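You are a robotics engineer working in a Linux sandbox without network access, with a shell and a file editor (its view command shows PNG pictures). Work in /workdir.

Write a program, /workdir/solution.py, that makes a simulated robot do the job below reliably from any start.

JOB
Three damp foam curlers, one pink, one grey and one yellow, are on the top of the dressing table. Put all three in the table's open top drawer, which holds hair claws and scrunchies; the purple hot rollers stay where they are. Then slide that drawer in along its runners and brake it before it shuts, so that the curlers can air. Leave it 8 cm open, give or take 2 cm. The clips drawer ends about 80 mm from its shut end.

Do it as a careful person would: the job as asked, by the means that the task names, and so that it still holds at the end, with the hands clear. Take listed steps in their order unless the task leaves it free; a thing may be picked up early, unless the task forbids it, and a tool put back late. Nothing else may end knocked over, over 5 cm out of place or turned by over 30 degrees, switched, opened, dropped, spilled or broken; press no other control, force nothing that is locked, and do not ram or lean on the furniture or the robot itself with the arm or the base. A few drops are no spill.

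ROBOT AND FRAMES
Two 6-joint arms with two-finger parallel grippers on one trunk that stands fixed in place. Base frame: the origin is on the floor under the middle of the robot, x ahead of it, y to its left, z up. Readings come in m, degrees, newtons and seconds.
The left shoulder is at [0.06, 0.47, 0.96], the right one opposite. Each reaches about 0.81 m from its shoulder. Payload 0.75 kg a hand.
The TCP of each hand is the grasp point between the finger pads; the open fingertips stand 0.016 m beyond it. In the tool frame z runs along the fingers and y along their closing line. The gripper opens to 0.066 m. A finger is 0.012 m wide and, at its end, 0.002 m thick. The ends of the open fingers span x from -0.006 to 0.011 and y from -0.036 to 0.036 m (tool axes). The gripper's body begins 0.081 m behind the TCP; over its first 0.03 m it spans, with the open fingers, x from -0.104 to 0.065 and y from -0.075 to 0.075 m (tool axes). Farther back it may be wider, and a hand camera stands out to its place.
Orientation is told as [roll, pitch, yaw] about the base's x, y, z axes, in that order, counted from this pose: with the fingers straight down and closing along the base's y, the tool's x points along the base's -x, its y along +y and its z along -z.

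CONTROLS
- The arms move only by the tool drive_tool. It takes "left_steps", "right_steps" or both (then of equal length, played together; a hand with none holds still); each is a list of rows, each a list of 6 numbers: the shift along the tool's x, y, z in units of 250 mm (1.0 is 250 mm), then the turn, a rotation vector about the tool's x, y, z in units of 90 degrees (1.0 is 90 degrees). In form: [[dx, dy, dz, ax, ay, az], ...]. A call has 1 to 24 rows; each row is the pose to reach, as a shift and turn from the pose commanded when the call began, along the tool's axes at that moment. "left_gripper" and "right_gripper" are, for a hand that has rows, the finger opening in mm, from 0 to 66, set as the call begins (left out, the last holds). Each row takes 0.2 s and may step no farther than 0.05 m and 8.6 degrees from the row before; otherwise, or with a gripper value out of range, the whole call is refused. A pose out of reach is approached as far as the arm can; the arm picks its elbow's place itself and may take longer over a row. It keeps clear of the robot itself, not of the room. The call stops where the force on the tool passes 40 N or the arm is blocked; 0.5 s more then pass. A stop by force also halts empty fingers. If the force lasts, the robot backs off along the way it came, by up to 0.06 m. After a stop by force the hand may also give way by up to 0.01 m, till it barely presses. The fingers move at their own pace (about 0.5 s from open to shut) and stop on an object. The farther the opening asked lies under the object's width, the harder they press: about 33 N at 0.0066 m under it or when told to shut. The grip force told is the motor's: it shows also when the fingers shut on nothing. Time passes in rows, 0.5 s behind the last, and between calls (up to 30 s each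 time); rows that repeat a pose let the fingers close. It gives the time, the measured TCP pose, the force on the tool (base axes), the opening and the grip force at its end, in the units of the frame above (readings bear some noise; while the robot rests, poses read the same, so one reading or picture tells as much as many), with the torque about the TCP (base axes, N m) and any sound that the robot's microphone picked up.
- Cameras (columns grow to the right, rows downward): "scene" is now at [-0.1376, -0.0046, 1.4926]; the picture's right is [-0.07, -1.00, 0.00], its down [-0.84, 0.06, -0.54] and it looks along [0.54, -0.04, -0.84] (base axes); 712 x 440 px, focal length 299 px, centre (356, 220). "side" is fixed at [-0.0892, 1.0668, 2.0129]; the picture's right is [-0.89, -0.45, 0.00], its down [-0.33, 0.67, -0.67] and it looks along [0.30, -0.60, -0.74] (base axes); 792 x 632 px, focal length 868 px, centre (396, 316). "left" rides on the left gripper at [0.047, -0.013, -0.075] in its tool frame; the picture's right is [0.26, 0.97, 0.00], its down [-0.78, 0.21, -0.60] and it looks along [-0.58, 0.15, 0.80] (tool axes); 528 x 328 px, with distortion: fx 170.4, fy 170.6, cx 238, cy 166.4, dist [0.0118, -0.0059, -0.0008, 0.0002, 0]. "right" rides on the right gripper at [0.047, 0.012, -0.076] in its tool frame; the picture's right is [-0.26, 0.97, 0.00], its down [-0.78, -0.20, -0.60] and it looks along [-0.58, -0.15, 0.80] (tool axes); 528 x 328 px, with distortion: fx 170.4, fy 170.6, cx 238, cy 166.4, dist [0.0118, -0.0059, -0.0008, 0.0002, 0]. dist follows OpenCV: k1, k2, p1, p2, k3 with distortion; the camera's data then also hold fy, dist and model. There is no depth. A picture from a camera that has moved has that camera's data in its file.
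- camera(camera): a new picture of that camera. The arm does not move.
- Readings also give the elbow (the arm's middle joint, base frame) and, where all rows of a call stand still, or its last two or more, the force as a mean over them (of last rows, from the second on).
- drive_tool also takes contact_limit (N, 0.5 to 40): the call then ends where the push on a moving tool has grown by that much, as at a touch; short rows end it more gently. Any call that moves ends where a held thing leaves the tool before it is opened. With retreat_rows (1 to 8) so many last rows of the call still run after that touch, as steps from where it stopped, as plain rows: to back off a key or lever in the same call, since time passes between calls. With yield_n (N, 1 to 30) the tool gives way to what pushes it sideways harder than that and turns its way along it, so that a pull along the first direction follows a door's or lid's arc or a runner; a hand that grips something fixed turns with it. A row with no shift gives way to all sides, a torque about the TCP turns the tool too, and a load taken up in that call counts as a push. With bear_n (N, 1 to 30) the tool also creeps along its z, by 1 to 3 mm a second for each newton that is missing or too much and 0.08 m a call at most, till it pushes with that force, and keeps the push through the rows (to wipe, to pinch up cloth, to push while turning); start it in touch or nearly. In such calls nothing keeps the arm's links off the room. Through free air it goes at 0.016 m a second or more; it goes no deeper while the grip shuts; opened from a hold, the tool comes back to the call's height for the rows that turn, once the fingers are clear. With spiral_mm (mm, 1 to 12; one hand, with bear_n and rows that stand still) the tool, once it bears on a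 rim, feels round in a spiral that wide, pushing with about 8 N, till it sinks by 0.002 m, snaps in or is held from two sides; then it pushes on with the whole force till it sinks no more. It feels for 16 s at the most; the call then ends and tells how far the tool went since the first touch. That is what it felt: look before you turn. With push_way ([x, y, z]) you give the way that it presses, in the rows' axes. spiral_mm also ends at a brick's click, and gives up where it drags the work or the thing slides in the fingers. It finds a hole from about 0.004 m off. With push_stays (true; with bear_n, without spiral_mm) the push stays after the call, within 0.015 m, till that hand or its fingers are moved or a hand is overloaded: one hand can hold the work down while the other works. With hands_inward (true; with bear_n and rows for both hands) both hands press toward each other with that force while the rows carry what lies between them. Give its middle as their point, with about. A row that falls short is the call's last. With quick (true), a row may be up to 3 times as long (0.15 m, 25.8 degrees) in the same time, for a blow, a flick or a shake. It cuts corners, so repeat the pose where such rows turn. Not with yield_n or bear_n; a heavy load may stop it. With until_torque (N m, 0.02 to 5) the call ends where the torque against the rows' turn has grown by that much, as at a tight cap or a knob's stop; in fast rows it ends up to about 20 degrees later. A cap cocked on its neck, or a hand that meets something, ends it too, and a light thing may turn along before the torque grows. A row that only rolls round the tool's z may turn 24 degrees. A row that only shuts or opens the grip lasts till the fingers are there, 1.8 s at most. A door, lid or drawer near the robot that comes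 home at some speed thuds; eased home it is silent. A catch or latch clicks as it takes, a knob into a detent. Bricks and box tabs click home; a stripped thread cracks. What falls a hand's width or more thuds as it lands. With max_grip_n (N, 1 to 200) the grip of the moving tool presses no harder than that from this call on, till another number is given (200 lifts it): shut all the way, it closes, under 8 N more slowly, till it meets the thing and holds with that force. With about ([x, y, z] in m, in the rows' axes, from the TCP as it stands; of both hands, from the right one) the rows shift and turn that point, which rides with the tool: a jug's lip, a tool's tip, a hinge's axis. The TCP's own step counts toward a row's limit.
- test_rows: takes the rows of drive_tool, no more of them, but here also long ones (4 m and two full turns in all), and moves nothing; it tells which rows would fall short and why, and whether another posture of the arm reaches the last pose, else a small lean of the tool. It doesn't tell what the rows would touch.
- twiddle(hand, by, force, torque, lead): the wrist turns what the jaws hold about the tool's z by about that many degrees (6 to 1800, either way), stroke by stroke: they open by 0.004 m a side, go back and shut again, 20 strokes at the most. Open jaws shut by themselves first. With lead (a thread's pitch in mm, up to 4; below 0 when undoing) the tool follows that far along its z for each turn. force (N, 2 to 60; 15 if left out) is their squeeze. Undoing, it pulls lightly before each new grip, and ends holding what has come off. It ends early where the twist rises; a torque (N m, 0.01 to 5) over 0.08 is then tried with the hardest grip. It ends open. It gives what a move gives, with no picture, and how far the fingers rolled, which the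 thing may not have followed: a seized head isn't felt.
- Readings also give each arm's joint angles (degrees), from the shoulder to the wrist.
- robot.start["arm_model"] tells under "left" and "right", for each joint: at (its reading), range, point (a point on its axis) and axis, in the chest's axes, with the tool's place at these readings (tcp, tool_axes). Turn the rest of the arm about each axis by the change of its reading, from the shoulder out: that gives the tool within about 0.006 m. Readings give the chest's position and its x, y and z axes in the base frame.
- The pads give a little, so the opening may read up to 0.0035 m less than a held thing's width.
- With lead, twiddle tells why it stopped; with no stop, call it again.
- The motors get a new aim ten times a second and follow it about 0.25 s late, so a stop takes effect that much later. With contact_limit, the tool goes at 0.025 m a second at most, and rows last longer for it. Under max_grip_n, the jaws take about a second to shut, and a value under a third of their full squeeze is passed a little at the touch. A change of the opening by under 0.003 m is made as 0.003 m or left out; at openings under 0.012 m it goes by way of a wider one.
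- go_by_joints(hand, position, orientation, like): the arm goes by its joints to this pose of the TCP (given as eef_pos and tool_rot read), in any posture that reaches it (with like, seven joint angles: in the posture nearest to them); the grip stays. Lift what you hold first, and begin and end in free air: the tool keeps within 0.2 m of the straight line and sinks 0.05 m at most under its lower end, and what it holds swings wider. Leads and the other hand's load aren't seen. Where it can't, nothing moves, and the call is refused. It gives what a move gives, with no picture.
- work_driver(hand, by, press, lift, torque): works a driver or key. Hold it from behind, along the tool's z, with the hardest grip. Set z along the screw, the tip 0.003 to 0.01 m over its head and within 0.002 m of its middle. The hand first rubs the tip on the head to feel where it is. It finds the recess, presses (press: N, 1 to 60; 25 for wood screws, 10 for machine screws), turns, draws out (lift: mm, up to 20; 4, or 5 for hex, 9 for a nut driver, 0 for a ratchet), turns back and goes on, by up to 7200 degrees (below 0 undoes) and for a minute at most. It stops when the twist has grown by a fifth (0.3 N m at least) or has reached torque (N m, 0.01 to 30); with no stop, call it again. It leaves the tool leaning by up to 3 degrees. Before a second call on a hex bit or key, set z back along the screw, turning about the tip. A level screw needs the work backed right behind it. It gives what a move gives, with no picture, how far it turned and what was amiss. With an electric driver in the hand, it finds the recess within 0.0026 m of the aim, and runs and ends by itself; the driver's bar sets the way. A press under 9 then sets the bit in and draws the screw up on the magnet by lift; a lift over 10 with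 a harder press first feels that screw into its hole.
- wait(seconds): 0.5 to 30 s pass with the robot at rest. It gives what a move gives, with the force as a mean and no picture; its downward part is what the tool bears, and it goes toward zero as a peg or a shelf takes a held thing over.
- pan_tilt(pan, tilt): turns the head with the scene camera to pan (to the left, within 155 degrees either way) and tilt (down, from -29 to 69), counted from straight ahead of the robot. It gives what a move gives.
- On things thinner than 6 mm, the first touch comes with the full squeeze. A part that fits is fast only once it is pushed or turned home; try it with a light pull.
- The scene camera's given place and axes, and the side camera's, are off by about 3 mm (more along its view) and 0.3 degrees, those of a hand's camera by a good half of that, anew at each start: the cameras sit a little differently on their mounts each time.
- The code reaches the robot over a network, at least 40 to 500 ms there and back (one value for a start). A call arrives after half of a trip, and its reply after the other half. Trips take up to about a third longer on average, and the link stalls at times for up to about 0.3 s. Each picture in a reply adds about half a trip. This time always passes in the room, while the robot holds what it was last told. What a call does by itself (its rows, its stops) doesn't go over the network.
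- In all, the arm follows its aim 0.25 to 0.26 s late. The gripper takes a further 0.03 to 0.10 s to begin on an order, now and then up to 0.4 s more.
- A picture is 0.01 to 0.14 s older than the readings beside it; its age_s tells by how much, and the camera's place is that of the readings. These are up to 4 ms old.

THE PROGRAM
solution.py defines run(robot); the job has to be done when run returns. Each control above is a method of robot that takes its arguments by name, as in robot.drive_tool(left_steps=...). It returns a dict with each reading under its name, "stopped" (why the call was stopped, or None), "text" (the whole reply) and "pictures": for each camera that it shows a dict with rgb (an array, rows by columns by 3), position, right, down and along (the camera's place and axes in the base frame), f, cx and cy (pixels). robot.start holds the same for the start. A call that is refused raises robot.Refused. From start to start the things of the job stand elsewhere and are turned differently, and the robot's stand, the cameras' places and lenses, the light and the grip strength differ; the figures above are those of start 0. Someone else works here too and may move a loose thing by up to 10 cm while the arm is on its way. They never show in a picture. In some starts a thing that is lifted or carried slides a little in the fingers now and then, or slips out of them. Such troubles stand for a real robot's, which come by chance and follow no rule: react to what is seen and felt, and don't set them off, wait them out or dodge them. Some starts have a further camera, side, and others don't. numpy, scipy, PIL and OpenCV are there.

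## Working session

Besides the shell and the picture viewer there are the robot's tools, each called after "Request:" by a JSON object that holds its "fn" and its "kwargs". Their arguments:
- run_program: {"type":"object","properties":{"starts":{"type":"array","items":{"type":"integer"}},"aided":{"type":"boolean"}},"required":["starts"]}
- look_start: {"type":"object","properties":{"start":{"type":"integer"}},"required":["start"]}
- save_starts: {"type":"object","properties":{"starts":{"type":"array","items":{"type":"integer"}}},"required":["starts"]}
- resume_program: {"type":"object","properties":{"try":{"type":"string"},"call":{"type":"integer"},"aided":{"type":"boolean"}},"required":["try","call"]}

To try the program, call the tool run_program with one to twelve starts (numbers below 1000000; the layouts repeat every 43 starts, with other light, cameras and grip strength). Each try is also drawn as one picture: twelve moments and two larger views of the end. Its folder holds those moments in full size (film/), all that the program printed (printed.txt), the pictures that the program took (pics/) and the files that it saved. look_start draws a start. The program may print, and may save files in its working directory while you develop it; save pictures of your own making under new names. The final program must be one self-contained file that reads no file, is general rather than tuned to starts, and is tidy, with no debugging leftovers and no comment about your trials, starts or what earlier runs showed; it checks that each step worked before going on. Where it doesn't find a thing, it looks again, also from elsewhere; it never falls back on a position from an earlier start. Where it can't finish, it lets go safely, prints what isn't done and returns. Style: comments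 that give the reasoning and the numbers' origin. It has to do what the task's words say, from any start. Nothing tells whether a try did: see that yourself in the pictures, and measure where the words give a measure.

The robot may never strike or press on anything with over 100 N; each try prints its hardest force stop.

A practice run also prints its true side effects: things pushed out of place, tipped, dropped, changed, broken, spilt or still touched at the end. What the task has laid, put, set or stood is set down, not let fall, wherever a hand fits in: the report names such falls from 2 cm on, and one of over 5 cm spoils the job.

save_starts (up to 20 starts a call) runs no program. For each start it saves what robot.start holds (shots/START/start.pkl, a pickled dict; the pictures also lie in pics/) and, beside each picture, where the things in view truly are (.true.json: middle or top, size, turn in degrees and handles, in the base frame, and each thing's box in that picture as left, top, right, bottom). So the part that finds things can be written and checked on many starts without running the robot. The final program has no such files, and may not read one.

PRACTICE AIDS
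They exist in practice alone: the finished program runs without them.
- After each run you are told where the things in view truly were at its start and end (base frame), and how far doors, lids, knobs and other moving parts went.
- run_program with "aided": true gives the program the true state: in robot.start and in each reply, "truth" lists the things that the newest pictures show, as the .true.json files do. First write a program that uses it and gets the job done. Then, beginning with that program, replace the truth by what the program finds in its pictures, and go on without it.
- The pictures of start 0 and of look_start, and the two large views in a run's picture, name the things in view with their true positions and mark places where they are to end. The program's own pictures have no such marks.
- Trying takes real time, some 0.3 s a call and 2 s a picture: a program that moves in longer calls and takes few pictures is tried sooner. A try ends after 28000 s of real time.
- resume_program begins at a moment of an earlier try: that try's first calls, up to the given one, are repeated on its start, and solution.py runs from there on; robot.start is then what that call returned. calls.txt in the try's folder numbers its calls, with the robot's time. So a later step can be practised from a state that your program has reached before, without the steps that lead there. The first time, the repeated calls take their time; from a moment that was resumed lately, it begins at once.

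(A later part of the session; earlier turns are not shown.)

```bash
cd /workdir/dev && ls && sed -n 1,420p core.py
```

```text
build.sh
col.py
common.py
core.py
core_old.py
dbg.py
ed.py
fake.py
fr.py
fr2.py
fr3.py
geo.py
geo2.py
h1.py
h2.py
h3.pkl
h3.py
h4.py
h5.py
h5.txt
h6.py
h7.py
herr.py
hs.py
kin.py
mont.py
mv.py
p1.py
pf.py
pv.py
sm.py
t1.py
t2.py
t3.py
t4.py
t5.py
t6.py
t7.py
t8.py
v
x1.py
x2.py
x3.py
x4.py
x5.py
"""Put three foam curlers into the dressing table's open drawer, then slide the
drawer in until it stands 8 cm open.

The head camera finds the drawer, the curlers and the free room round them. The
arms are soft and read a few degrees wrong, so each grip is aimed with that
hand's own camera. Where the arm that reaches a curler cannot reach the drawer's
free floor, it passes the curler to the other hand above the drawer.
"""
from collections import namedtuple
from itertools import product

import cv2
import numpy as np
from scipy.ndimage import binary_dilation, binary_fill_holes, gaussian_filter1d, map_coordinates
from scipy.optimize import least_squares
from scipy.spatial.transform import Rotation

# Sizes of the furniture and the curlers (m), measured in calibrated pictures.
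TOP_Z = 0.860       # the table's top
LIP_Z = 0.835       # the lower edge of that top
FRONT_Z = 0.823     # the upper edge of the drawer's front
FRONT_THICKNESS = 0.019
SETBACK = 0.031     # shut, the front's inner face lies this far in under the top
WALL_Z = 0.775      # the upper edge of the drawer's wooden box
WALL_HALF = 0.207   # half of that box's outer width
FLOOR_Z = 0.665     # the drawer's floor
RADIUS, LENGTH = 0.0165, 0.062

WANTED_OPENING, OPENING_TOLERANCE = 0.08, 0.02  # the task's figures

# Ranges of hue (degrees) once the marble is balanced to white. They end short of the
# hot rollers (302), the hair dryer (370) and the drawer's wood (36). Beside the warm
# marble the grey curler looks bluish.
HUES = {"pink": (319, 365), "grey": (184, 216), "yellow": (43, 65)}

# How a camera sees a curler: its errors in height (m) and tilt (degrees), its range (m) and
# the least overlap with a curler's outline. The head camera has 10 pixels across a curler
# and cannot judge height by size. A hand's camera has the arm's stated errors, but is near
# enough to tell a tube from a bottle or a spool-shaped hot roller.
Sight = namedtuple("Sight", "height tilt range match")
HEAD_SIGHT = Sight(0.001, 0.3, 1.5, 0.68)
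HAND_SIGHT = Sight(0.007, 4.0, 0.5, 0.9)

# The arms, from the robot's description and its arm model (m).
SHOULDER = {"left": np.array([0.06, 0.47, 0.96]), "right": np.array([0.06, -0.47, 0.96])}
UPPER_ARM, FOREARM, HAND = 0.306, 0.300, 0.200
WIDE = 0.066        # the gripper's full opening
PAD = np.array([0.002, 0.0, 0.0])  # the middle of the pads' width, from the TCP
TIP_CORNERS = np.array(list(product((-0.006, 0.011), (-0.036, 0.036), [0.016])))

# The hand as spheres (x, y, z, radius) in the tool frame, after its stated spans
# and its outline. A finger's y counts from its pad.
FINGER = np.array([[0.002, 0.001, 0.011, 0.006], [0.002, 0.003, 0.000, 0.009],
                   [0.002, 0.007, -0.018, 0.013], [0.002, 0.012, -0.040, 0.020],
                   [0.002, 0.020, -0.065, 0.025]])
BODY = np.array([[-0.005, 0.05, -0.093, 0.027], [-0.005, -0.05, -0.093, 0.027],
                 [-0.005, 0.02, -0.105, 0.033], [-0.005, -0.02, -0.105, 0.033],
                 [-0.010, 0.00, -0.145, 0.040], [0.000, 0.00, -0.190, 0.040],
                 [0.049, 0.01, -0.078, 0.017], [0.049, -0.01, -0.078, 0.017],
                 [-0.060, 0.00, -0.125, 0.020], [-0.095, 0.00, -0.110, 0.028]])
RAIL = np.array([0.0, 0.0, -0.096])  # the middle of the crossbar on which the fingers run

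BRISK = 0.04        # a row's length in free air; the robot allows 0.05 m
GRIP_N = 10         # squashes the foam by a third: a firm hold on a few grams
AJAR = 0.05         # frees a curler, or just fits round it, without sweeping its neighbours
EMPTY = 0.008       # on a curler the fingers stop about 0.02 m apart, never this close
GRIP_INSET = 0.017  # the TCP's way in from a curler's end: each hand gets one half
STAND_OFF = 0.09    # from this far back along the fingers, their camera shows a whole curler
CLEAR_Z = 0.92      # the TCP's height at which a held curler is out of the drawer's mouth
CARRY_Z = 1.02      # a carried curler then clears the things on the top (0.075 m tall)
# Leaning this far toward the robot, the gripper's body is in the middle of the
# drawer's mouth while the curler is over floor that the head camera can see. A
# curler rights itself from twice that: atan(2 RADIUS / LENGTH) is 28 degrees.
LEAN = 13
BERTH_ROOM = 0.009  # free floor round a stowed curler, for the errors of camera and arm
# The hand's swing at the drawer's front (degrees from straight down). The fingers taper
# by 11 degrees; raised by more they touch with their tips. The camera stays over the handle.
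PUSH_PITCH = (15, 48)

UP = np.array([0.0, 0.0, 1.0])
TOOL_Y = np.array([0.0, 1.0, 0.0])


class Mishap(Exception):
    """A step did not work out."""


class Stopped(Mishap):
    """The robot broke a move off."""


# ------------------------------------------------------------------ geometry

def unit(vector):
    return vector / np.linalg.norm(vector)


def turn(axis, degrees):
    return Rotation.from_rotvec(np.radians(degrees) * axis).as_matrix()


def heading_of(vector):
    return np.degrees(np.arctan2(vector[1], vector[0]))


def aim(heading, pitch, roll=0):
    """Tool axes (columns) for fingers raised by `pitch` from straight down toward
    `heading`. Unrolled, they close along a level line."""
    return Rotation.from_euler("ZYZ", [heading, 180 - pitch, roll], degrees=True).as_matrix()


def frame_about(axis, side):
    """Axes (columns) whose z is `axis` and whose y lies nearest to `side`."""
    z = unit(axis)
    x = unit(np.cross(side, z))
    return np.column_stack([x, np.cross(z, x), z])


def grid(*axes):
    return np.stack(np.meshgrid(*axes, indexing="ij"), -1)


class Table:
    """The table's frame: u runs from the top's front edge toward the wall, v from the
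    drawer's middle to the left, and z is the base's."""

    def __init__(self, x, y, heading, opening):
        self.origin = np.array([x, y, 0.0])
        self.heading = heading
        self.axes = turn(UP, heading).T
        self.inward, self.leftward = self.axes[:2]
        self.opening = opening

    @property
    def gap(self):
        """The clear width between the drawer's front and the top's edge."""
        return self.opening - SETBACK

    def to_base(self, uvz):
        return np.asarray(uvz) @ self.axes + self.origin

    def from_base(self, points):
        return (points - self.origin) @ self.axes.T


class Curler:
    """A tube along its frame's z. A grip squashes it to `width` along the frame's y."""

    CIRCLE = np.array([(np.cos(a), np.sin(a)) for a in np.radians(np.arange(0, 360, 12))])

    def __init__(self, colour, centre, frame, width=2 * RADIUS):
        self.colour, self.centre, self.frame, self.width = colour, centre, frame, width
        self.match = 0.0  # its overlap (0 to 1) with the patch that it was fitted to

    @property
    def axis(self):
        return self.frame[:, 2]

    @property
    def upright(self):
        return abs(self.axis[2]) > 0.7

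    def into(self, position, axes):
        """The same curler in the frame of a tool with that pose."""
        return Curler(self.colour, (self.centre - position) @ axes, axes.T @ self.frame)

    def distance(self, points):
        local = (points - self.centre) @ self.frame
        beside = np.hypot(local[:, 0], local[:, 1]) - RADIUS
        beyond = abs(local[:, 2]) - LENGTH / 2
        return np.hypot(np.maximum(beside, 0), np.maximum(beyond, 0))

    def rims(self):
        ring = self.CIRCLE * [RADIUS, self.width / 2] @ self.frame[:, :2].T
        return self.centre + np.vstack([ring + self.axis * LENGTH / 2,
                                        ring - self.axis * LENGTH / 2])

    def outline(self, view):
        points = view.project(self.rims())
        return points[cv2.convexHull(np.float32(points), returnPoints=False)[:, 0]]

    def silhouette(self, view):
        corners = np.int32(np.clip(self.outline(view), -2000, 2000) * 16)
        return cv2.fillConvexPoly(np.zeros(view.hue.shape, np.uint8), corners, 1, shift=4) > 0


# -------------------------------------------------------------------- seeing

class View:
    """A picture with its camera's geometry."""

    def __init__(self, picture, white=None):
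        self.rgb = cv2.GaussianBlur(np.float32(picture["rgb"]), (0, 0), 0.8)
        self.origin = np.array(picture["position"], float)
        self.axes = np.array([picture[key] for key in ("right", "down", "along")], float)
        self.focal = np.array([picture["f"], picture.get("fy", picture["f"])])
        # The given centre counts from the first pixel's corner, arrays from its middle.
        self.middle = np.array([picture["cx"], picture["cy"]]) - 0.5
        self.dist = picture.get("dist", np.zeros(5))
        self.balance(self.guess_white() if white is None else white)

    def guess_white(self):
        """The room is warm in colour, so the pixels with most blue are its white ones."""
        pixels = self.rgb[::3, ::3].reshape(-1, 3)
        return np.median(pixels[pixels[:, 2] >= np.percentile(pixels[:, 2], 88)], 0)

    def marble_white(self, table):
        """The colour of the lit half of the top, or None if little of it shows."""
        points = grid(np.arange(0.02, 0.35, 0.01), np.arange(-0.4, 0.6, 0.01), [TOP_Z])
        points = table.to_base(points.reshape(-1, 3))
        colours = np.column_stack([self.sample(self.rgb[..., k], points) for k in range(3)])
        colours = colours[colours[:, 2] > 60]  # the black arms and fingers are darker
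        if len(colours) < 200:
            return None
        return np.median(colours[colours[:, 2] >= np.median(colours[:, 2])], 0)

    def balance(self, white):
        colour = np.float32(self.rgb / white)
        self.blue = colour[..., 2]  # the channel in which wood and white differ most
        self.hue, self.saturation, self.value = cv2.split(cv2.cvtColor(colour, cv2.COLOR_RGB2HSV))
        self.chroma = self.saturation * self.value

    def pixel_size(self, points):
        return np.maximum((points - self.origin) @ self.axes[2], 1e-3) / self.focal[0]

    def project(self, points):
        local = (points - self.origin) @ self.axes.T
        x, y = np.moveaxis(local[..., :2] / np.maximum(local[..., 2:], 1e-3), -1, 0)
        k1, k2, p1, p2, k3 = self.dist
        r2 = np.minimum(x * x + y * y, 4.0)  # the lens model holds only inside the picture
        gain = 1 + k1 * r2 + k2 * r2 ** 2 + k3 * r2 ** 3 + 2 * (p1 * y + p2 * x) * (r2 < 4)
        return self.middle + self.focal * np.stack([x * gain + p2 * r2, y * gain + p1 * r2], -1)

    def shows(self, points):
        pixels = self.project(points)
        return np.all((pixels > 0) & (pixels < self.hue.shape[::-1]))

    def on_level(self, pixels, z):
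        """Where the pixels' rays meet a level, leaving out the lens's slight distortion."""
        rays = (pixels - self.middle) / self.focal @ self.axes[:2] + self.axes[2]
        return self.origin + rays * (z - self.origin[2]) / np.minimum(rays[..., 2:], -1e-3)

    def all_on_level(self, z):
        return self.on_level(np.moveaxis(np.indices(self.hue.shape)[::-1], 0, -1), z)

    def sample(self, image, points, outside=0.0):
        """The values of a one-channel image where the given points show in it."""
        pixels = self.project(points)
        return map_coordinates(np.float32(image), [pixels[..., 1], pixels[..., 0]],
                               order=1, cval=outside)

    def foam(self, colour, stretch=0.0):
        """Pixels of a curler's colour, its range of hue stretched downward by a share.
        Foam has a saturation of 0.25 or more, marble and paint under 0.08; the limit on
        chroma keeps the grain of black things out. The lit rim is paler, and counts
        where it borders on the full colour."""
        low, high = HUES[colour]
        low -= stretch * (high - low)
        off = abs((self.hue - (low + high) / 2 + 180) % 360 - 180) - (high - low) / 2
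        full = (off < 0) & (self.saturation > 0.16) & (self.chroma > 0.05)
        pale = (off < 10) & (abs(self.saturation - 0.14) < 0.06) & (self.value > 0.6)
        return binary_dilation(full, iterations=2, mask=full | pale)

    def wood(self):
        """0 to 1: how much a pixel is like the drawer's wood (saturation 0.35 to 0.5)."""
        return np.clip((self.saturation - 0.1) / 0.2, 0, 1) * (abs(self.hue - 36) < 16)


def edge_offsets(view, image, points, across, reach):
    """For each point, the offset along `across` at which the image rises most steeply,
    and that slope as a rise over 8 mm."""
    steps = np.arange(-reach, reach, 0.0005)
    profiles = view.sample(image, points[:, None] + steps[:, None] * across, np.nan)
    rise = 16 * np.nan_to_num(gaussian_filter1d(profiles, 4, axis=1, order=1))
    return steps[rise.argmax(1)], rise.max(1)


def rough_table(view):
    """Search plan views for the open drawer: a wooden strip of the drawer's width
    between two white ones, the drawer's front and the table's top."""
    cell = 0.006
    steps = np.arange(-0.66, 0.66, cell)  # round a point 0.5 m ahead: all that the arms reach
    plan = grid(steps, steps, [(LIP_Z + FRONT_Z) / 2])[:, :, 0]
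    images = view.wood(), np.clip(view.blue / 0.8, 0, 1) * (view.saturation < 0.18)
    half = int(0.18 / cell)  # the box lies lower than this level, so it shows narrower
    best_score, best = 0.3, None  # a drawer in full view scores about 0.75
    for heading in range(-60, 61, 3):
        frame = Table(0.5, 0.0, heading, 0.0)
        wood, pale = (view.sample(image, frame.to_base(plan)) for image in images)
        # At the strip's right end the wood gives way to the white cabinet.
        end = np.roll(wood, half - 2, 1) * np.roll(1 - wood, half + 3, 1)
        wood, pale = (cv2.blur(image, (2 * half + 1, 3)) for image in (wood, pale))
        near = np.roll(pale, 2, 0) * np.roll(wood, -2, 0)
        far = np.roll(pale, -2, 0) * np.roll(wood, 2, 0)
        total = np.cumsum(wood * end, 0)
        for gap in range(12, 60):  # from 0.07 m to the end of the runners
            score = np.sqrt(abs(near[:-gap] * far[gap:])) * (total[gap:] - total[:-gap]) / gap
            if score.max() > best_score:
                i, j = np.unravel_index(score.argmax(), score.shape)
                x, y, _ = frame.to_base([steps[i + gap], steps[j], 0])
                best_score, best = score.max(), Table(x, y, heading, gap * cell + SETBACK)
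    return best


def find_table(view):
    """The table's frame and the drawer's opening, fitted to the top's edge, the drawer's
    front and its right wall; None if they do not show."""
    table = rough_table(view)
    if table is None:
        return None
    along = np.linspace(-0.18, 0.18, 37)
    for reach in (0.024, 0.012):
        wall = grid(np.linspace(0.055 - table.gap, 0.01, 15), [-WALL_HALF], [WALL_Z])
        edges = [  # points, the way across the edge, the image, whether it moves with the drawer
            (grid([0], along, [LIP_Z]), (1, 0), view.blue, 0),
            (grid([-table.gap], along, [FRONT_Z]), (-1, 0), view.blue, 1),
            (wall, (0, 1), view.wood(), 0)]
        rows, offsets = [], []
        for points, (du, dv), image, moves in edges:
            points = points.reshape(-1, 3)
            offset, rise = edge_offsets(view, image, table.to_base(points),
                                        du * table.inward + dv * table.leftward, reach)
            clear = rise > 0.12
            if clear.mean() < 0.5:
                return None
            rows += [(du, dv, dv * u - du * v, moves) for u, v, _ in points[clear]]
            offsets += list(offset[clear])
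        fit = least_squares(lambda x, a, b: a @ x - b, np.zeros(4), loss="soft_l1",
                            f_scale=0.001, args=(np.array(rows), np.array(offsets)))
        x, y, _ = table.to_base([*fit.x[:2], 0])
        table = Table(x, y, table.heading + np.degrees(fit.x[2]), table.opening + fit.x[3])
    return table if np.mean(abs(fit.fun) < 0.003) > 0.7 else None  # 0.003 m is one pixel


def find_opening(view, table):
    """The opening of a drawer that stands within 0.025 m of where `table` has it; None if
    its front is hidden."""
    points = grid([-table.gap], np.linspace(-0.19, 0.19, 39), [FRONT_Z]).reshape(-1, 3)
    offset, rise = edge_offsets(view, view.blue, table.to_base(points), -table.inward, 0.028)
    # The hand hides a part and adds edges of its own: go by the largest group in line.
    in_line = (abs(offset[:, None] - offset) < 0.002) & (rise > 0.12) & (abs(offset) < 0.025)
    group = in_line[in_line.sum(1).argmax()]
    return table.opening + np.median(offset[group]) if group.mean() > 0.33 else None


def patches(view, colour, purity):
    """The connected patches of a curler's colour, with the tube's dark hole filled.

    Uneven light may carry one side's hue toward that of other things. So a patch also
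    comes as grown into those hues, while a share of `purity` is of the proper colour.
    The fit then tells which has a curler's shape."""
    square, sure, smaller = np.ones((3, 3)), view.foam(colour), False
    for stretch in (0.0, 0.18, 0.36):
        mask = cv2.morphologyEx(np.uint8(view.foam(colour, stretch)), cv2.MORPH_CLOSE, square)
        mask = cv2.morphologyEx(np.uint8(binary_fill_holes(mask)), cv2.MORPH_OPEN, square)
        count, labels, stats, _ = cv2.connectedComponentsWithStats(mask)
        for patch in (labels == k for k in range(1, count) if stats[k, cv2.CC_STAT_AREA] >= 30):
            if sure[patch].mean() > purity and (patch & smaller).sum() < 0.98 * patch.sum():
                smaller |= patch
                yield patch


def outside_by(outline, points):
    """Signed distances (pixels) of points from a convex outline."""
    sides = np.roll(outline, -1, 0) - outline
    normals = sides[:, ::-1] * [1, -1] / (np.linalg.norm(sides, axis=1, keepdims=True) + 1e-9)
    return (points @ normals.T - (outline * normals).sum(1)).max(1)


def fit_curler(view, patch, guess, doubt):
    """Move the guess till its outline lies on the patch's border. `doubt` is how far the
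    guess may be off: along its x, y and z (m) and about its x and y (degrees)."""
    # Black fingers, the other curlers and the picture's frame may hide a part. A border
    # against them tells little more than that the curler reaches at least so far.
    cover = (view.value < 0.33) & (view.chroma < 0.05)
    for colour in HUES.keys() - {guess.colour}:
        cover |= view.foam(colour) & (view.chroma > 0.12)
    cover[[0, -1]] = cover[:, [0, -1]] = True
    cover &= ~patch
    border = np.vstack([np.argwhere(patch[1:] != patch[:-1]) + [0.5, 0],
                        np.argwhere(patch[:, 1:] != patch[:, :-1]) + [0, 0.5]])
    hidden = binary_dilation(cover, iterations=3)[tuple(np.int32(border).T)]
    weight = np.sqrt(40 / len(border))  # neighbours err together: count 40 free points

    def moved(x):
        x = x * doubt
        tilt = Rotation.from_rotvec([*x[3:], 0], degrees=True).as_matrix()
        return Curler(guess.colour, guess.centre + guess.frame @ x[:3], guess.frame @ tilt,
                      guess.width)

    def misfit(x, stray):
        # Blur carries the colour about 0.7 pixels past the true outline.
        miss = outside_by(moved(x).outline(view), border[:, ::-1]) - 0.7
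        miss = np.where(hidden & (miss < 0), 0.3 * miss, miss)
        return np.append(weight * miss / (1 + (miss / stray) ** 2) ** 0.42, x)

    x = np.zeros(5)
    for stray in (5.0, 1.2):  # pixels from which on a border point loses its say
        x = least_squares(misfit, x, args=(stray,), max_nfev=25, ftol=1e-4).x
    curler = moved(x)
    shape = curler.silhouette(view) & ~cover
    curler.match = (shape & patch).sum() / (shape | patch).sum()
    return curler


def hole_darkness(view, curler):
    """0 to 1: how much darker the middle of the near end is than the rim round it."""
    toward = np.sign(curler.axis @ (view.origin - curler.centre))
    end = curler.centre + curler.axis * toward * LENGTH / 2
    ring = Curler.CIRCLE @ curler.frame[:, :2].T * RADIUS
    hole, rim = (view.sample(view.value, end + ring * share).mean() for share in (0.3, 0.85))
    return np.clip(1 - hole / max(rim, 0.01), 0, 1) * view.shows(end + ring)


def find_resting(view, colour, level, region, sight):
    """The curler of that colour that stands or lies on a level, at a place for which
    `region` holds, or None."""
    best_score, best = 0.88, None  # takes a clean outline, or a fair one with the tube's hole
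    for patch in patches(view, colour, purity=0.55):  # a shaded hot roller is up to half pink
        pixel = np.argwhere(patch).mean(0)[::-1]
```

```bash
cd /workdir/dev && sed -n 420,850p core.py
```

```text
        pixel = np.argwhere(patch).mean(0)[::-1]
        centre = view.on_level(pixel, level + LENGTH / 2)
        # A side view has 2 RADIUS LENGTH; an end view or a half hidden one has less, and
        # wide lenses stretch what lies near their edge.
        size = patch.sum() * view.pixel_size(centre) ** 2 / (2 * RADIUS * LENGTH)
        near = np.linalg.norm(centre - view.origin) < sight.range
        if not (near and region(centre) and 0.25 < size < 4):
            continue
        fits = [fit_curler(view, patch, Curler(colour, centre, np.eye(3)),
                           (0.03, 0.03, sight.height, sight.tilt, sight.tilt))]
        for heading in (0, 60, 120):
            lying = Curler(colour, view.on_level(pixel, level + RADIUS),
                           frame_about(turn(UP, heading)[:, 0], UP))
            fits.append(fit_curler(view, patch, lying, (0.03, sight.height, 0.03, sight.tilt, 60)))
        for curler in fits:
            # Standing, or lying along the view, it has much the same outline: the place
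            # of the hole decides, and in doubt it still stands.
            score = curler.match + 0.4 * hole_darkness(view, curler) + 0.04 * curler.upright
            if score > best_score and curler.match > sight.match:
                best_score, best = score, curler
    return best


def find_near(view, guess, doubt):
    """The curler where it shows about as guessed, or None."""
    shape = binary_dilation(guess.silhouette(view), iterations=20)
    least = 0.3 * guess.silhouette(view).sum()
    fits = [fit_curler(view, patch, guess, doubt)
            for patch in patches(view, guess.colour, purity=0.2)
            if patch.sum() > least and (patch & shape).any()]
    return max((fit for fit in fits if fit.match > 0.75), key=lambda fit: fit.match, default=None)


class Clutter:
    """The room that is left by the things which stand on a level, from one view."""

    def __init__(self, view, taken, level):
        self.view, self.level = view, level
        taken = cv2.medianBlur(np.uint8(taken), 3)
        self.pixels = cv2.distanceTransform(1 - taken, cv2.DIST_L2, 5)

    def room(self, points):
        """Things rise from the level, so a point is as free as the freest point that
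        shows on the plumb line under it."""
        line = np.repeat(points[:, None], 5, 1)
        line[..., 2] = np.linspace(self.level, points[:, 2], 5).T
        return (self.view.sample(self.pixels, line, 10) * self.view.pixel_size(line)).max(1)


def top_clutter(view, table, curlers):
    """All on the top that is coloured or dark, but for the curlers, whose shape is known."""
    taken = (view.saturation > 0.14) | (view.value < 0.45)
    taken &= table.from_base(view.all_on_level(TOP_Z))[..., 0] > 0
    for curler in curlers:
        taken &= ~binary_dilation(curler.silhouette(view), iterations=3)
    return Clutter(view, taken, TOP_Z)


def drawer_clutter(view, table):
    """All that shows through the drawer's mouth and is not its wood."""
    u = table.from_base(view.all_on_level(FRONT_Z))[..., 0]
    taken = (abs(view.hue - 35) > 9) | (view.saturation < 0.22) | (view.value < 0.15)
    return Clutter(view, taken & (u > 0.006 - table.gap) & (u < 0), FLOOR_Z)


# -------------------------------------------------------------------- moving

class Arm:
    """One arm, with the curler that it holds (in the tool frame), if any."""

    def __init__(self, robot, readings, side):
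        self.robot, self.readings, self.side = robot, readings, side
        self.shoulder = SHOULDER[side]
        self.outward = np.sign(self.shoulder[1])
        self.held = None

    @property
    def position(self):
        return np.array(self.readings[self.side + "_eef_pos"])

    @property
    def axes(self):
        angles = self.readings[self.side + "_tool_rot"]
        return Rotation.from_euler("xyz", angles, degrees=True).as_matrix() @ aim(0, 0)

    @property
    def opening(self):
        return self.readings[self.side + "_opening"]

    @property
    def span(self):
        return np.linalg.norm(self.wrist(self.position, self.axes))

    @property
    def slant(self):
        """The angle by which the held curler's free end points below the fingers' line."""
        return np.degrees(np.arctan2(self.held.axis[0], self.held.axis[2]))

    def wrist(self, position, axes):
        """The wrist's place, counted from the shoulder, for a pose of the tool."""
        return position - HAND * axes[:, 2] - self.shoulder

    def spare_reach(self, position, axes):
        """How much farther out the wrist could be; negative if the pose is not to be had."""
        wrist = self.wrist(position, axes)
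        span = np.linalg.norm(wrist)
        spare = UPPER_ARM + FOREARM - 0.01 - span  # a straight arm could not correct itself
        if spare < 0 or np.hypot(*wrist[:2]) < 0.06:
            return -1.0
        rise = np.arcsin(wrist[2] / span)
        bend = np.arccos(span / (UPPER_ARM + FOREARM))  # the two links are nearly alike
        forearm = aim(heading_of(wrist), 90 + np.degrees(rise - bend))[:, 2]
        flex = np.degrees(np.arccos(np.clip(forearm @ axes[:, 2], -1, 1)))
        # The shoulder's range ends with the upper arm 9 degrees above level and the
        # wrist's at 126. Near a straight wrist the forearm would spin: 0.001 m a degree.
        if np.degrees(rise + bend) < 12 or flex > 120:
            return -1.0
        return min(spare, 0.001 * (flex - 12))

    def raised(self, position, heading):
        """Tool axes for that place, raised toward `heading` as far as the reach asks."""
        return max((aim(heading, pitch) for pitch in range(40, 76, 5)),
                   key=lambda axes: min(self.spare_reach(position, axes), 0.02))

    def drive(self, rows, **options):
        steps = {self.side + "_steps": np.asarray(rows).tolist()}
        self.readings.update(self.robot.drive_tool(**steps, **options))
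        return self.readings["stopped"]

    def rows_toward(self, position, axes, step):
        """One call's rows for a straight move, and whether they go all the way.

        They are reckoned from the measured pose but added to the commanded one, so the
        command keeps the lead that the soft joints need."""
        shift = position - self.position
        twist = Rotation.from_matrix(self.axes.T @ axes).as_rotvec(degrees=True)
        # Easing in and out makes the middle rows 1.3 times as long as the mean. A row may
        # turn 8.6 degrees, and a call takes 24 of them.
        needed = 1.3 * max(np.linalg.norm(shift) / step, np.linalg.norm(twist) / 8.3)
        calls = int(needed / 24) + 1
        time = np.linspace(0, 1, int(needed / calls) + 2)[1:]
        # A turning hand swings the wrist outward: keep the elbow from straightening on the way.
        longest = np.clip(max(self.span, np.linalg.norm(self.wrist(position, axes))), 0.58, 0.6)
        rows = []
        for share in (time - 0.3 * np.sin(2 * np.pi * time) / (2 * np.pi)) / calls:
            turned = self.axes @ Rotation.from_rotvec(share * twist, degrees=True).as_matrix()
            wrist = self.wrist(self.position + share * shift, turned)
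            way = share * shift - unit(wrist) * max(np.linalg.norm(wrist) - longest, 0)
            rows.append([*way @ self.axes / 0.25, *share * twist / 90])
        return rows, calls == 1

    def move(self, position, axes=None, step=BRISK, insist=True):
        """Go straight to a pose, by `step` a row at most."""
        axes = self.axes if axes is None else axes
        last_span = np.linalg.norm(self.wrist(position, axes))
        for _ in range(5):
            rows, arrives = self.rows_toward(position, axes, step)
            stopped = self.drive(rows)
            self.check_hold()
            if stopped:
                # As a nearly straight arm draws in, its friction alone can read as 40 N. It
                # is past that once the wrist is within 0.57 m, and sooner at a brisk pace.
                if not (insist and "force" in stopped and self.span > max(0.57, last_span - 0.005)):
                    raise Stopped(f"the {self.side} arm was {stopped}")
                step = BRISK
            elif arrives:
                return
        raise Stopped(f"the {self.side} arm does not get where it is sent")

    def lower(self, position, axes):
        """Go down to a pose, or till the hand bears on something. Returns the height left.

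        The force reading swings by 40 N where the elbow reverses, so a touch is told by
        the lag instead. The soft arm presses by about 0.5 N for each mm of it."""
        lag = 0.0
        while (rest := self.position[2] - position[2]) > 0.004 and lag < 0.018:
            goal = position + max(rest - 0.022 + lag / 1.2, 0) * UP
            try:
                self.move(goal, axes, step=0.008, insist=False)
            except Stopped:
                break
            lag = max(lag + self.position[2] - goal[2], 0)
        return self.position[2] - position[2]

    def set_fingers(self, opening, rows=1):
        self.drive(np.zeros((rows, 6)), max_grip_n=GRIP_N,
                   **{self.side + "_gripper": round(1000 * opening)})

    def grip(self, curler):
        """Shut the fingers on a curler; its axis is to point to the end that stays free."""
        self.set_fingers(0, rows=8)  # the foam goes on yielding for a second
        held = curler.into(self.position, self.axes)
        flat = [1, 0, 1]  # the pads bring it into their middle plane
        self.held = Curler(held.colour, held.centre * flat, frame_about(held.axis * flat, TOOL_Y))
        self.check_hold()

    def release(self, opening=WIDE):
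        self.held = None
        self.set_fingers(opening)

    def check_hold(self):
        if self.held and self.opening < EMPTY:
            colour, self.held = self.held.colour, None
            raise Mishap(f"the {colour} curler is not in the {self.side} hand")

    def still_holds(self):
        """Shut the fingers anew and tell whether there is a curler between them."""
        if self.held:
            self.set_fingers(0, rows=4)
            if self.opening < EMPTY:
                self.held = None
        return self.held is not None

    def load(self):
        """The held curler in the base frame. The pads give by about 0.002 m."""
        return Curler(self.held.colour, self.position + self.axes @ self.held.centre,
                      self.axes @ self.held.frame, self.opening + 0.002)

    def rise(self):
        """Go straight up out of the drawer, or from among the things on the top."""
        if self.position[2] < CLEAR_Z - 0.01:
            self.move(np.append(self.position[:2], max(CLEAR_Z, self.position[2] + 0.06)))

    def park(self):
        """Draw the hand in, high beside its shoulder, where it hides nothing of the work."""
        place = self.shoulder + [0.2, 0.13 * self.outward, 0.17]
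        if np.linalg.norm(place - self.position) > 0.03:
            self.rise()
            self.move(place, aim(0, 0))


# ------------------------------------------------------------------ planning

Grasp = namedtuple("Grasp", "arm curler axes opening score")
Berth = namedtuple("Berth", "position axes tilt score")


def grip_point(curler, axes):
    """The TCP's place for a grip on the half that the curler's axis points away from."""
    return curler.centre - curler.axis * (LENGTH / 2 - GRIP_INSET) - axes @ PAD


def pointing_from(curler, axes):
    """The same curler, with its axis pointing away from a hand that has those axes."""
    flip = 1 if curler.axis @ axes[:, 2] > 0 else -1
    return Curler(curler.colour, curler.centre, curler.frame * [flip, 1, flip], curler.width)


def shortfall(curler, axes):
    """How far the TCP has to stay above the grip point, because the open fingertips would
    else meet the table beside a lying curler."""
    return 0 if curler.upright else max(-(TIP_CORNERS @ axes[2]).min() - RADIUS + 0.002, 0)


def pick_point(curler, axes):
    return grip_point(pointing_from(curler, axes), axes) + shortfall(curler, axes) * UP


def hand_spheres(position, axes, opening):
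    finger = FINGER + [0, opening / 2, 0, 0]
    spheres = np.vstack([finger, finger * [1, -1, 1, 1], BODY])
    return position + spheres[:, :3] @ axes.T, spheres[:, 3]


def room_round(centres, radii, curlers, clutter):
    """The least gap between some spheres and the things near them."""
    gaps = [clutter.room(centres)] + [curler.distance(centres) for curler in curlers]
    return (np.min(gaps, 0) - radii).min()


def grasp_choices(arm, curler):
    """Tool axes that take the curler by its sides, each with a cost in m of clearance.

    The hand comes from the robot's side and is always raised a little. That keeps its
    bracket from hanging over what stands behind the curlers, and adds to the reach."""
    radial = heading_of(curler.centre - arm.shoulder)
    if curler.upright:
        for swing, pitch in product(range(-45, 46, 15), range(25, 71, 5)):
            yield aim(radial + swing, pitch), 1e-4 * (abs(swing) + abs(pitch - 30))
        return
    for end, skew, pitch, lean in product((1, -1), range(-45, 46, 15), (20, 32, 45, 58),
                                          (0, -10, 10)):
        heading = heading_of(end * curler.axis) + skew  # the closing pads turn it by the skew
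        if np.cos(np.radians(heading - radial)) > -0.2:
            cost = 8e-6 * skew ** 2 + 6e-4 * abs(lean) + 1e-4 * abs(pitch - 32)
            yield turn(turn(UP, heading)[:, 0], lean) @ aim(heading, pitch), cost


def hover_point(arm, point, axes):
    """Back along the fingers and up to the carrying height: within reach if `point` is."""
    hover = np.append((point - STAND_OFF * axes[:, 2])[:2], CARRY_Z)
    homeward = unit((arm.shoulder - hover) * [1, 1, 0])
    choices = (hover + back * homeward for back in np.arange(0, 0.1, 0.01))
    return next((place for place in choices if arm.spare_reach(place, axes) > 0.01), hover)


def plan_grasp(arm, curler, others, clutter):
    """The grasp within reach that keeps the hand clearest of other things, or None."""
    best = None
    for axes, cost in grasp_choices(arm, curler):
        point = pick_point(curler, axes)
        way_in = [point - back * axes[:, 2] for back in np.linspace(0, STAND_OFF, 4)]
        spare = min(arm.spare_reach(place, axes) for place in way_in)
        if spare < 0:
            continue
        for opening in (WIDE, AJAR):
            centres, radii = map(np.concatenate, zip(*(hand_spheres(place, axes, opening)
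                                                       for place in way_in)))
            room = room_round(centres, radii, others, clutter)
            into_top = min((centres[:, 2] - radii).min() - TOP_Z, 0)
            # 0.02 m covers the errors of camera and arm; more room adds nothing.
            score = (min(room, 0.02) + into_top + 0.4 * min(spare, 0.025) - cost
                     - 0.2 * (WIDE - opening))
            if best is None or score > best.score:
                best = Grasp(arm, curler, axes, opening, score)
    return best


def plan_berth(arm, holds, table, clutter, stowed):
    """Where and how the arm can set a curler on the drawer's floor, or None. `holds` lists
    the hand's possible tilts, each with the curler as it would lie in the hand.

    The drawer's mouth is 0.18 m wide. The gripper is 0.17 m across its camera and bracket
    but 0.15 m along its rail, so it goes in with the rail across the mouth, midway."""
    heading = table.heading - 90 * arm.outward

    def floor_room(spot, along):
        spot = spot[None] + along * table.leftward
        return np.min([clutter.room(spot)]
                      + [other.distance(spot + RADIUS * UP) for other in stowed]) - RADIUS

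    best = None
    for tilt, held in holds:
        slope = np.degrees(np.arccos(min(abs(aim(0, tilt)[2] @ held.axis), 1)))
        stands = slope < 20
        axes = turn(table.leftward, -LEAN) @ aim(heading, tilt)
        foot = axes @ (held.centre + stands * held.axis * LENGTH / 2)
        foot[2] = (held.rims() @ axes[2]).min()
        askew = max(min(slope, 90 - slope) - 8, 0)  # from 8 degrees it settles gently
        # The soft wrist leans some 2 degrees less than it reads: 0.004 m at the rail.
        u = -table.gap / 2 + (foot - axes @ RAIL) @ table.inward - 0.004
        for v in np.arange(-0.15, 0.151, 0.005):
            spot = table.to_base([u, v, FLOOR_Z])
            position = spot - foot
            spare = min(arm.spare_reach(np.append(position[:2], z), axes)
                        for z in (position[2] - 0.01, WALL_Z, CLEAR_Z))
            centres, radii = hand_spheres(position, axes, WIDE)
            low = centres[:, 2] - radii < WALL_Z + 0.02
            outermost = (abs(table.from_base(centres[low])[:, 1]) + radii[low]).max()
            if spare < 0 or outermost > WALL_HALF - 0.03:
                continue
            room = min([floor_room(spot, along) for along in ([0] if stands else [-0.02, 0, 0.02])]
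                       + [(other.distance(centres) - radii).min() for other in stowed])
            # Room counts most. Then fill the row tightly from the left, the curlers' side,
            # where the next one would find room too.
            score = (4 * min(room, BERTH_ROOM) + min(floor_room(spot, -0.045), BERTH_ROOM)
                     + 0.08 * v + 0.3 * min(spare, 0.02) - 4e-4 * askew - 1e-4 * abs(tilt))
            if best is None or score > best.score:
                best = Berth(position, axes, tilt, score)
    return best


def upright_hold(tilt):
    """How a hand that is raised by `tilt` holds an upright curler, in the tool frame."""
    frame = turn(TOOL_Y, tilt)
    return Curler(None, PAD + frame[:, 2] * (LENGTH / 2 - GRIP_INSET), frame)


# ------------------------------------------------------------------- the job

class Job:
    def __init__(self, robot):
        self.robot = robot
        self.readings = dict(robot.start)
        self.arms = [Arm(robot, self.readings, side) for side in ("left", "right")]
        self.whites = {}
        self.table = self.top = self.floor = None
        self.waiting = {}  # the curlers that are seen on the top, by colour
        self.stowed = {}   # those in the drawer

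    # ---- looking

    def look(self, camera):
        """A new view. Each camera's colour cast is taken from the marble once."""
        picture = self.robot.camera(camera=camera)["pictures"][camera]
        view = View(picture, self.whites.get(camera))
        if self.table and camera not in self.whites:
            white = view.marble_white(self.table)
            if white is not None:
                self.whites[camera] = white
                view.balance(white)
        return view

    def face(self, point):
        """Turn the head camera, which sits about at (-0.13, 0, 1.5), to a point."""
        sight = point - [-0.13, 0.0, 1.5]
        tilt = np.degrees(np.arcsin(-unit(sight)[2]))
        self.robot.pan_tilt(pan=float(heading_of(sight)), tilt=float(min(tilt, 68)))

    def face_work(self):
        self.face(self.table.to_base([0.0, 0.15, TOP_Z]))

    def locate_table(self):
        for arm in self.arms:
            arm.park()
        for y in (0.1, 0.45, -0.3, 0.25, -0.1):
            self.face(np.array([0.5, y, TOP_Z]))
            self.table = find_table(self.look("scene"))
            if self.table:
                self.face_work()
                return
        raise Mishap("the open drawer was not found")

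    def on_top(self, point):
        u, v, _ = self.table.from_base(point)
        return -0.015 < u < 0.45 and -0.3 < v < 0.9

    def in_drawer(self, point):
        u, v, _ = self.table.from_base(point)
        return -self.table.gap < u < 0.2 and abs(v) < WALL_HALF

    def missing(self):
        return [c for c in HUES if c not in self.waiting and c not in self.stowed]

    def survey(self):
        """With the arms out of the way, see what is on the top and in the drawer."""
        for arm in self.arms:
            arm.park()
        view = self.look("scene")
        self.table = find_table(view) or self.table
        # A curler counts as stowed while its colour shows within 0.04 m (12 pixels) of its berth.
```

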